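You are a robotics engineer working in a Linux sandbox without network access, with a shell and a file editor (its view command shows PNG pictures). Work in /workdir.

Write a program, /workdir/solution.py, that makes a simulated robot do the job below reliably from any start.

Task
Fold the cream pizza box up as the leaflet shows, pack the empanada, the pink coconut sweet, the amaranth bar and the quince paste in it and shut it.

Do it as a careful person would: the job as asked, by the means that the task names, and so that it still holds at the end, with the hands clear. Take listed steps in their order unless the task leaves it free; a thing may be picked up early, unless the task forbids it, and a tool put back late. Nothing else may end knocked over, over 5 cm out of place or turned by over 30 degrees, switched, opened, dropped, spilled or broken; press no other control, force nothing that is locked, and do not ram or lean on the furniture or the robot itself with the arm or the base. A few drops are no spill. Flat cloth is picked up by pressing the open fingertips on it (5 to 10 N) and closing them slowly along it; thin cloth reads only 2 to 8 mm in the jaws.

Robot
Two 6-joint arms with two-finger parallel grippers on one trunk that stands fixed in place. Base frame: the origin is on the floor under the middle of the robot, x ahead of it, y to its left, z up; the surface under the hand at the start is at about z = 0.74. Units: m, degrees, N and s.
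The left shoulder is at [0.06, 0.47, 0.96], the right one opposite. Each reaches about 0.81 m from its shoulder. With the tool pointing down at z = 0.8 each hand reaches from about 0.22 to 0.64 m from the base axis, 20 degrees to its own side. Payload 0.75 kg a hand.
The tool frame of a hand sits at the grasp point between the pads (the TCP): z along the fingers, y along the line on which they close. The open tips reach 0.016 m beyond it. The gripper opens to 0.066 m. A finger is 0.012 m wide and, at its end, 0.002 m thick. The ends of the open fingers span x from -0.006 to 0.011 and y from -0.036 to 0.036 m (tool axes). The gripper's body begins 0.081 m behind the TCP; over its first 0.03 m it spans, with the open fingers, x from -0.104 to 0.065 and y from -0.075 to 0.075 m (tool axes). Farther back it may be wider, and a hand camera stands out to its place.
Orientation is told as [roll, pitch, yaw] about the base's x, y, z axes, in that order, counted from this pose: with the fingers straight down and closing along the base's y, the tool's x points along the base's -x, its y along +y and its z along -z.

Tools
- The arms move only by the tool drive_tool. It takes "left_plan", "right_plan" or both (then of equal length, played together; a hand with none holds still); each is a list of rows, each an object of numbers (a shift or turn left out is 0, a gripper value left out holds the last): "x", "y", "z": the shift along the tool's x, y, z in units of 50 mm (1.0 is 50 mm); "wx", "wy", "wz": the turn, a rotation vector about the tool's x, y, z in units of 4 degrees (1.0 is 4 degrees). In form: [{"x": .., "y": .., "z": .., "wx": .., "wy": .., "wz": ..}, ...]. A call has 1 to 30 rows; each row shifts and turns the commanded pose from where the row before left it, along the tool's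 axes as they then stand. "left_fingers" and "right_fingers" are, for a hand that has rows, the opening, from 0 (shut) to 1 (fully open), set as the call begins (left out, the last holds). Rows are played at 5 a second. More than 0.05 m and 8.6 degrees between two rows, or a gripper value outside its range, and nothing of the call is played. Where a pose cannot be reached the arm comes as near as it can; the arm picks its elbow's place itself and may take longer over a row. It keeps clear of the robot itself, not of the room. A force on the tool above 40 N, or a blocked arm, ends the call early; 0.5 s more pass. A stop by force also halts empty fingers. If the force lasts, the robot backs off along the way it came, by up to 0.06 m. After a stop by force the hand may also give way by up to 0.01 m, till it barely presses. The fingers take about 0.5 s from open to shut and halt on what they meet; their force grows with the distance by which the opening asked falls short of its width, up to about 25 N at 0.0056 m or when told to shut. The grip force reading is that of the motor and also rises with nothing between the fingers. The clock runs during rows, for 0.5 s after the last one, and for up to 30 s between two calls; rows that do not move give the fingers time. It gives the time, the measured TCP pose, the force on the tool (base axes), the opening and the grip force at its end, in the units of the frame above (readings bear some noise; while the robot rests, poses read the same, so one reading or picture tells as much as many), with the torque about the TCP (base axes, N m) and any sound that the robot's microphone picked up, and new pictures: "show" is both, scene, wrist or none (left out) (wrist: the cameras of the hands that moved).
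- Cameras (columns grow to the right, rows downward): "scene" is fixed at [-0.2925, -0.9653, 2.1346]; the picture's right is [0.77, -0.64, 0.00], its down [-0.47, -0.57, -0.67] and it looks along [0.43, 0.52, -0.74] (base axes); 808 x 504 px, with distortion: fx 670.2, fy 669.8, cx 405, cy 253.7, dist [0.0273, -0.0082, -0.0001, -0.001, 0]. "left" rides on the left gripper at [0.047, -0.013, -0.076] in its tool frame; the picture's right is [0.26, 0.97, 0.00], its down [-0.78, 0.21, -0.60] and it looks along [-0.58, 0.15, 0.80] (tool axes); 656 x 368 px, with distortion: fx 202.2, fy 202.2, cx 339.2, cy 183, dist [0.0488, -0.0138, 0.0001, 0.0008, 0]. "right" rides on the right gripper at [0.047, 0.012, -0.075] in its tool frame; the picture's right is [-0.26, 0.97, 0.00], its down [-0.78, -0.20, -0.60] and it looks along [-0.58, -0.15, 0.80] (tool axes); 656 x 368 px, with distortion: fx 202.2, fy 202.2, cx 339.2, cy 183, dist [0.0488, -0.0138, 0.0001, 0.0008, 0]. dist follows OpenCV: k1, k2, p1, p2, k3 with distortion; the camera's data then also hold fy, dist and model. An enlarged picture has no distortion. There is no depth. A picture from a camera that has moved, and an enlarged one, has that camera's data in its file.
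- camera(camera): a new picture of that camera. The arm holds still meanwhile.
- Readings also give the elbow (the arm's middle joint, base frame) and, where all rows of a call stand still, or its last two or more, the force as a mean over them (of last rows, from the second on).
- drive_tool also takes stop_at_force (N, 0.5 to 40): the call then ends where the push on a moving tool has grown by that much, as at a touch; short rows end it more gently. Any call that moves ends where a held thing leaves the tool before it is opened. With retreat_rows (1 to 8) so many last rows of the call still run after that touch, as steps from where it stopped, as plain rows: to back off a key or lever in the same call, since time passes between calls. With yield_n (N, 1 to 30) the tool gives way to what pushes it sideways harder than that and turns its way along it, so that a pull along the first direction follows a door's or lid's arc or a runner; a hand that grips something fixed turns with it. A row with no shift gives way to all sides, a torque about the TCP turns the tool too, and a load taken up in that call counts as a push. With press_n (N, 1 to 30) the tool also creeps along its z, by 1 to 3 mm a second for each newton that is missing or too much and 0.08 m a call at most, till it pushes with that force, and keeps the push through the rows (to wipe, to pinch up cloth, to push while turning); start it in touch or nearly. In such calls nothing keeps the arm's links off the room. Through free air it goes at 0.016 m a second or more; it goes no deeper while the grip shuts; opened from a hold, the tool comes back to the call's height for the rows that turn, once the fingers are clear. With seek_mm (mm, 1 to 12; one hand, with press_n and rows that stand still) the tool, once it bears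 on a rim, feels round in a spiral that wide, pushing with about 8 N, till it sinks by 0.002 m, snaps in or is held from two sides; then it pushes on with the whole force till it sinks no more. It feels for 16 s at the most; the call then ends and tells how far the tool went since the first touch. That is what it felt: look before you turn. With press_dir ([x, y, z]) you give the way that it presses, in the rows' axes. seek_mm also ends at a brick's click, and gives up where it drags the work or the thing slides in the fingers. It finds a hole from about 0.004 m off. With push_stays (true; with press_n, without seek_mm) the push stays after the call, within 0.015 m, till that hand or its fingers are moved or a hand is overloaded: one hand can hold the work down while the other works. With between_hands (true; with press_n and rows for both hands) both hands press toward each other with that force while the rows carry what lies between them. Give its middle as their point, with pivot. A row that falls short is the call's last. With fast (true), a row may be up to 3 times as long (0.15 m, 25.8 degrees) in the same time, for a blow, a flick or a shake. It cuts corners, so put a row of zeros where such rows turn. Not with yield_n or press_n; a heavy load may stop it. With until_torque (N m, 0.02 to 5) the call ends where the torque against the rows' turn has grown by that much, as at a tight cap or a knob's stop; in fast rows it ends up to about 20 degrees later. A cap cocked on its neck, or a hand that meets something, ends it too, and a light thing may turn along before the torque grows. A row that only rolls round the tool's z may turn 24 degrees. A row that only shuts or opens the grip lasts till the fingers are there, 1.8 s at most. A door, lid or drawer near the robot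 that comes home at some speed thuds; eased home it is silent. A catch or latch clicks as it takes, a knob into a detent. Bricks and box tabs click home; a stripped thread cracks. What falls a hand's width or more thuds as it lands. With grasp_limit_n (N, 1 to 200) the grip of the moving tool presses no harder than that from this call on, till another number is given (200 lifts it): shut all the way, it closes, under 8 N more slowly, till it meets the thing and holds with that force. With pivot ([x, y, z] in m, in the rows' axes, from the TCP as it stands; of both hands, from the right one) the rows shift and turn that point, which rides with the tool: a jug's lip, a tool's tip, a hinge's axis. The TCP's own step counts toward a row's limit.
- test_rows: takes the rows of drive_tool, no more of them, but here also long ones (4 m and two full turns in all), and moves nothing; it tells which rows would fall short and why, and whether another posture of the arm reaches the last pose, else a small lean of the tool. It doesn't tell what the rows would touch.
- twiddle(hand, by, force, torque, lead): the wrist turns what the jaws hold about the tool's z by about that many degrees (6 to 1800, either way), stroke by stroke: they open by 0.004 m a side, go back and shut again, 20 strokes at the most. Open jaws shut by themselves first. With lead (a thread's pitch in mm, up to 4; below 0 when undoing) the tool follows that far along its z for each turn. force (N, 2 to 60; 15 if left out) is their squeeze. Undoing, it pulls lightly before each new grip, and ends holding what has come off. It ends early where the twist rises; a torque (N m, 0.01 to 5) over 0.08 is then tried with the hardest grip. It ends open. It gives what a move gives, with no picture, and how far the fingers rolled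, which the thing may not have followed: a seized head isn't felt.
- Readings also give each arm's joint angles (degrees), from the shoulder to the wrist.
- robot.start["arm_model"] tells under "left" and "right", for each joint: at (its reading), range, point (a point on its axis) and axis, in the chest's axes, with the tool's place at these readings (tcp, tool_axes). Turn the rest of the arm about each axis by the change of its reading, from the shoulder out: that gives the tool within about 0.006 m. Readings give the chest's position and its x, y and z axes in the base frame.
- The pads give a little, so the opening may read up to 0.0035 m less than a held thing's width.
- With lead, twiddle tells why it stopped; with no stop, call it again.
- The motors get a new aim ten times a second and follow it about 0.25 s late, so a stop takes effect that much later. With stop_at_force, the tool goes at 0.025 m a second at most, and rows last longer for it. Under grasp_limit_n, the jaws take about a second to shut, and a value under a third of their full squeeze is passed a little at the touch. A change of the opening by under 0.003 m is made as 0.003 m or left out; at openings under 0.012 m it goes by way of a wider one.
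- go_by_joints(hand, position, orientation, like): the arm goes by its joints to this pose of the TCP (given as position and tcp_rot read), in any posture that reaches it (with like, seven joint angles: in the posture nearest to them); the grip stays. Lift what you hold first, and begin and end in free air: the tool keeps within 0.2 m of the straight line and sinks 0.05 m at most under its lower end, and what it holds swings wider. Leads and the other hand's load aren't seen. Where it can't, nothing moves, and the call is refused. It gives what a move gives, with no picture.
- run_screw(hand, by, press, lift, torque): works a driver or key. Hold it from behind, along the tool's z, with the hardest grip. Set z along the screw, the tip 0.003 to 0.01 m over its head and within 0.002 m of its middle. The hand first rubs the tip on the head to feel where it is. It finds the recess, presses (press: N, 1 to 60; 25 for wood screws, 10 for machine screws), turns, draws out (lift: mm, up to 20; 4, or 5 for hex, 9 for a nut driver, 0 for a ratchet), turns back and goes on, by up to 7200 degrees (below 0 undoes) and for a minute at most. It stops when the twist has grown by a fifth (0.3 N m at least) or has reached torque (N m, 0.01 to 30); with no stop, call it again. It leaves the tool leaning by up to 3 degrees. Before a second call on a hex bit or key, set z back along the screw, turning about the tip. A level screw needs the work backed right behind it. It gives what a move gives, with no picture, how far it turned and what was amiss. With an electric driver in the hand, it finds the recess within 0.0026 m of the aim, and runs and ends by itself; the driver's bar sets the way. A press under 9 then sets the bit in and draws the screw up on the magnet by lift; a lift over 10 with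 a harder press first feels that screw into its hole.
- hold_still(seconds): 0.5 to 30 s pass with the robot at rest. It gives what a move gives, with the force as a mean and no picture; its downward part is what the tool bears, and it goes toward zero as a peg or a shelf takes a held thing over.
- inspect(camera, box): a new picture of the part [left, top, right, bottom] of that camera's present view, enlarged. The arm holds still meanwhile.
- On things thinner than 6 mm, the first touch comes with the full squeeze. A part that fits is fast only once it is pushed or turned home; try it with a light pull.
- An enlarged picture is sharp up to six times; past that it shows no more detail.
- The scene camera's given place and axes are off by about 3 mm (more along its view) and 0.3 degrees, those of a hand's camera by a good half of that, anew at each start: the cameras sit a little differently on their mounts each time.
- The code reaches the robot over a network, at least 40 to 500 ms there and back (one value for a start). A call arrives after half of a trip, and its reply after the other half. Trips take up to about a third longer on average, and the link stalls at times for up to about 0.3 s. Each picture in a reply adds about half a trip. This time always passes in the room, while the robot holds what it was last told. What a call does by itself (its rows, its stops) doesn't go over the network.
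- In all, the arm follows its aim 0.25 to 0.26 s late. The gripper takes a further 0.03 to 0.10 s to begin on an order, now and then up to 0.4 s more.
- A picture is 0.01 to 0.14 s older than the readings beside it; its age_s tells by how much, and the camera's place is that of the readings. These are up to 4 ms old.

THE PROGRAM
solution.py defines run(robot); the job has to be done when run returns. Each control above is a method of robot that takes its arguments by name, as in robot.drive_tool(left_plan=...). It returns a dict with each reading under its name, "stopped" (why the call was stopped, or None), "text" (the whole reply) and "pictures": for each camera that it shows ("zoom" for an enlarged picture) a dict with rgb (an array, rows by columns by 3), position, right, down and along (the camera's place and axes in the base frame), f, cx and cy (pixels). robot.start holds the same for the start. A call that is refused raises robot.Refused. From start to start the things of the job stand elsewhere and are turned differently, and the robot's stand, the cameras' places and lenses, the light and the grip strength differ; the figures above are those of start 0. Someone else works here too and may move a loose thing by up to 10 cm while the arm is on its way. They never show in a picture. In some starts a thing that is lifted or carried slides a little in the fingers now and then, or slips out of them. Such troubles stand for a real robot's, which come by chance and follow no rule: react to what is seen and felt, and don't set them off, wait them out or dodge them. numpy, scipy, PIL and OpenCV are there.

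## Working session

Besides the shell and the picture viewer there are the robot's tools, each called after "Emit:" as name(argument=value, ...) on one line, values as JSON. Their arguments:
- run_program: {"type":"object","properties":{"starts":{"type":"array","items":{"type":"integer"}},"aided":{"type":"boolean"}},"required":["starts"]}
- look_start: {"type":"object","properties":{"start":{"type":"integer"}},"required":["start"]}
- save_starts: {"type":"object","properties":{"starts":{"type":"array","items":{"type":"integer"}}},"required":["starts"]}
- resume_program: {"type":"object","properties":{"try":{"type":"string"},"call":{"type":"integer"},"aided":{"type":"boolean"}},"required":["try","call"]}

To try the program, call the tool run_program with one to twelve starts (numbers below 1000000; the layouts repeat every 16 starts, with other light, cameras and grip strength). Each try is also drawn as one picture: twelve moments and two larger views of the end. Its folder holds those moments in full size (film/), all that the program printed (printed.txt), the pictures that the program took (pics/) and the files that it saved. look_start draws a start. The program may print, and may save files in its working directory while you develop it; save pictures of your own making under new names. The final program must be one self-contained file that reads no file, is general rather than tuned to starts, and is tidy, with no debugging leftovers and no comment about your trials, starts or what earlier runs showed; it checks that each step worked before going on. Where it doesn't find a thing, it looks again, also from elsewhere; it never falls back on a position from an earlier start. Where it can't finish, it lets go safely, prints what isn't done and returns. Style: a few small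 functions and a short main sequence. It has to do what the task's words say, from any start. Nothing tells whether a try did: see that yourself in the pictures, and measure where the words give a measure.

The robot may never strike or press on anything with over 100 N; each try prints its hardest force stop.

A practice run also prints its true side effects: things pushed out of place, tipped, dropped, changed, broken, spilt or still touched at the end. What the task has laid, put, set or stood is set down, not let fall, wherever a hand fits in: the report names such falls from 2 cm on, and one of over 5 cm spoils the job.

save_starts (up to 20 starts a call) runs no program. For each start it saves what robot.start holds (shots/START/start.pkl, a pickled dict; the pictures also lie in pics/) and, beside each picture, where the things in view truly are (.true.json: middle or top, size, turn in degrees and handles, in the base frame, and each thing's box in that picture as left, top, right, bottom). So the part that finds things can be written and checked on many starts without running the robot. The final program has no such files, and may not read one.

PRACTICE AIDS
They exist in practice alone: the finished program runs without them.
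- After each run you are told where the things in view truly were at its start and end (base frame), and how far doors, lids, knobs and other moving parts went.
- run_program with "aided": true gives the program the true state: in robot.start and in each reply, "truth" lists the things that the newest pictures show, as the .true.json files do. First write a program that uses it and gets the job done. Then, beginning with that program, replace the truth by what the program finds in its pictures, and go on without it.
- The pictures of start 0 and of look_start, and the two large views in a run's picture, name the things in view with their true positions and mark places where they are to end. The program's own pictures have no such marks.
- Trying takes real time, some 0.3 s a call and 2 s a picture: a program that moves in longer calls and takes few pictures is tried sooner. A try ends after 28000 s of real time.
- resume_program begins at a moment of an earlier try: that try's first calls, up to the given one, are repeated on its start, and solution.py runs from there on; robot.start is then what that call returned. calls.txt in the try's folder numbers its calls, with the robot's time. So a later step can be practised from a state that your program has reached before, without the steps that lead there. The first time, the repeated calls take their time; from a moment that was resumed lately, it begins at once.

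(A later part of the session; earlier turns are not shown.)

View /workdir/tmp/final_117.png

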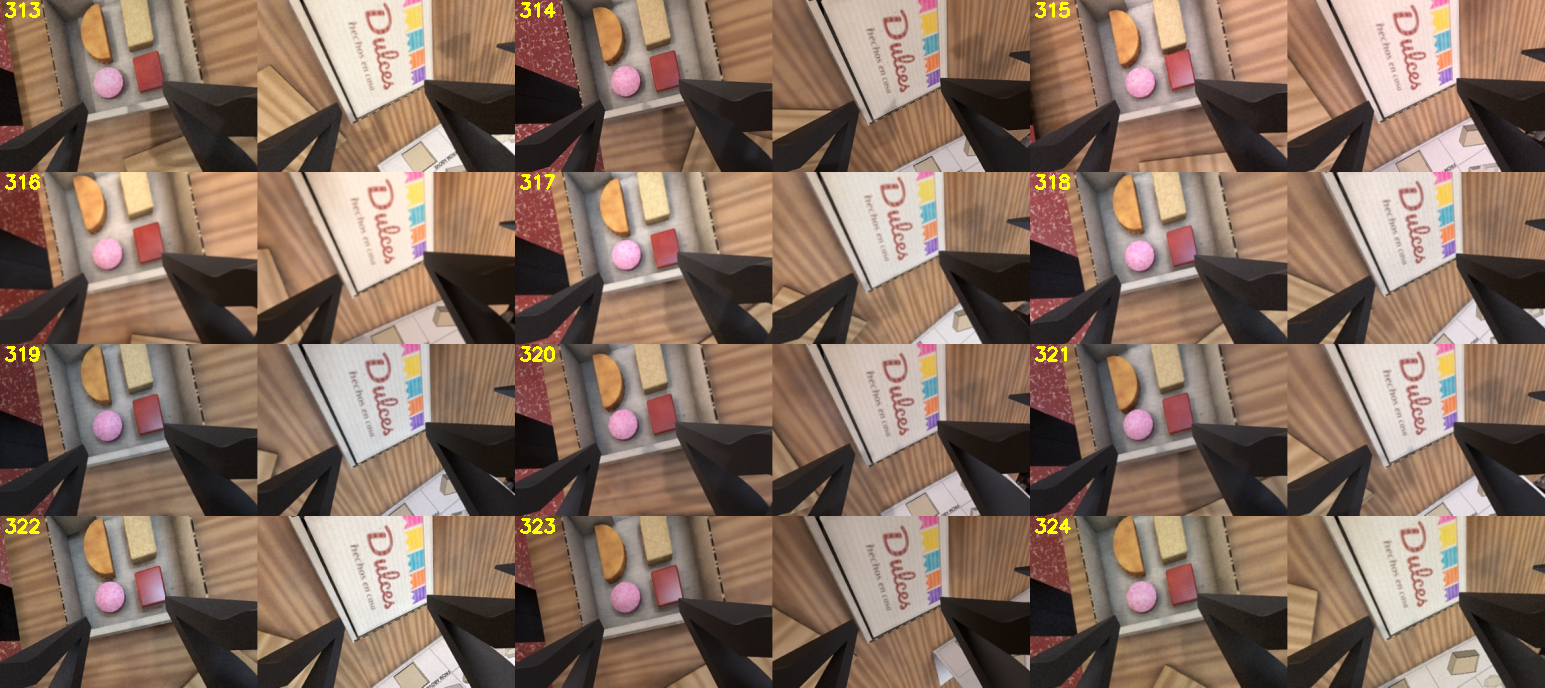

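```bash
cd /workdir; cmp solution.py tmp/solution_116.py && echo same; ls runs/117_start319; head -c 600 runs/117_start319/calls.txt; echo; for r in runs/116_start* runs/117_start*; do echo "$r: $(grep -c -i -E 'left the tool|slip|thud|fell|drop' $r/calls.txt) | $(tr '\n' ';' < $r/printed.txt | cut -c1-200)"; done; grep -i -h -E 'stop|left the tool|thud' runs/11[67]_start*/calls.txt | cut -c1-220 | head -30
```

```text
same
calls.txt
film
film.png
pics
printed.txt
solution.py
1 0.8 s go_by_joints
2 4.7 s drive_tool
3 5.5 s go_by_joints
4 10.6 s drive_tool
5 10.7 s camera
6 15.1 s drive_tool
7 15.2 s camera
8 17.9 s drive_tool
9 18.0 s camera
10 20.9 s drive_tool
11 21.1 s camera
12 22.1 s drive_tool
13 27.9 s drive_tool
14 27.9 s camera
15 32.1 s drive_tool
16 32.2 s camera
17 33.1 s drive_tool
18 37.0 s drive_tool
19 37.0 s camera
20 38.1 s drive_tool
21 42.4 s drive_tool
22 42.5 s camera
23 47.2 s drive_tool
24 47.4 s camera
25 59.3 s drive_tool
26 60.3 s drive_tool
27 67.4 s drive_tool
28 68.8 s drive_tool
29 68.9 s camera
30 70.6 s drive_tool
31 72.0 s drive_to
runs/116_start283: 0 | fold_lid_panels: the left hand was stopped;The box is folded, packed and shut.;
runs/116_start302: 0 | The box is folded, packed and shut.;
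runs/116_start303: 0 | The box is folded, packed and shut.;
runs/116_start304: 0 | The box is folded, packed and shut.;
runs/116_start305: 0 | fold_front_ears: the right hand was stopped;The box is folded, packed and shut.;
runs/116_start306: 0 | The box is folded, packed and shut.;
runs/116_start307: 0 | The box is folded, packed and shut.;
runs/116_start308: 0 | The box is folded, packed and shut.;
runs/116_start309: 0 | fold_lid_panels: the left hand was stopped;The box is folded, packed and shut.;
runs/116_start310: 0 | The box is folded, packed and shut.;
runs/116_start311: 0 | The box is folded, packed and shut.;
runs/116_start312: 0 | fold_front_ears: the inner wall does not stay folded;The box is folded, packed and shut.;
runs/117_start313: 0 | The box is folded, packed and shut.;
runs/117_start314: 0 | The box is folded, packed and shut.;
runs/117_start315: 0 | The box is folded, packed and shut.;
runs/117_start316: 0 | The box is folded, packed and shut.;
runs/117_start317: 0 | The box is folded, packed and shut.;
runs/117_start318: 0 | The box is folded, packed and shut.;
runs/117_start319: 0 | fold_front_ears: the right hand was stopped;The box is folded, packed and shut.;
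runs/117_start320: 0 | The box is folded, packed and shut.;
runs/117_start321: 0 | The box is folded, packed and shut.;
runs/117_start322: 0 | The box is folded, packed and shut.;
runs/117_start323: 0 | The box is folded, packed and shut.;
runs/117_start324: 0 | The box is folded, packed and shut.;
```

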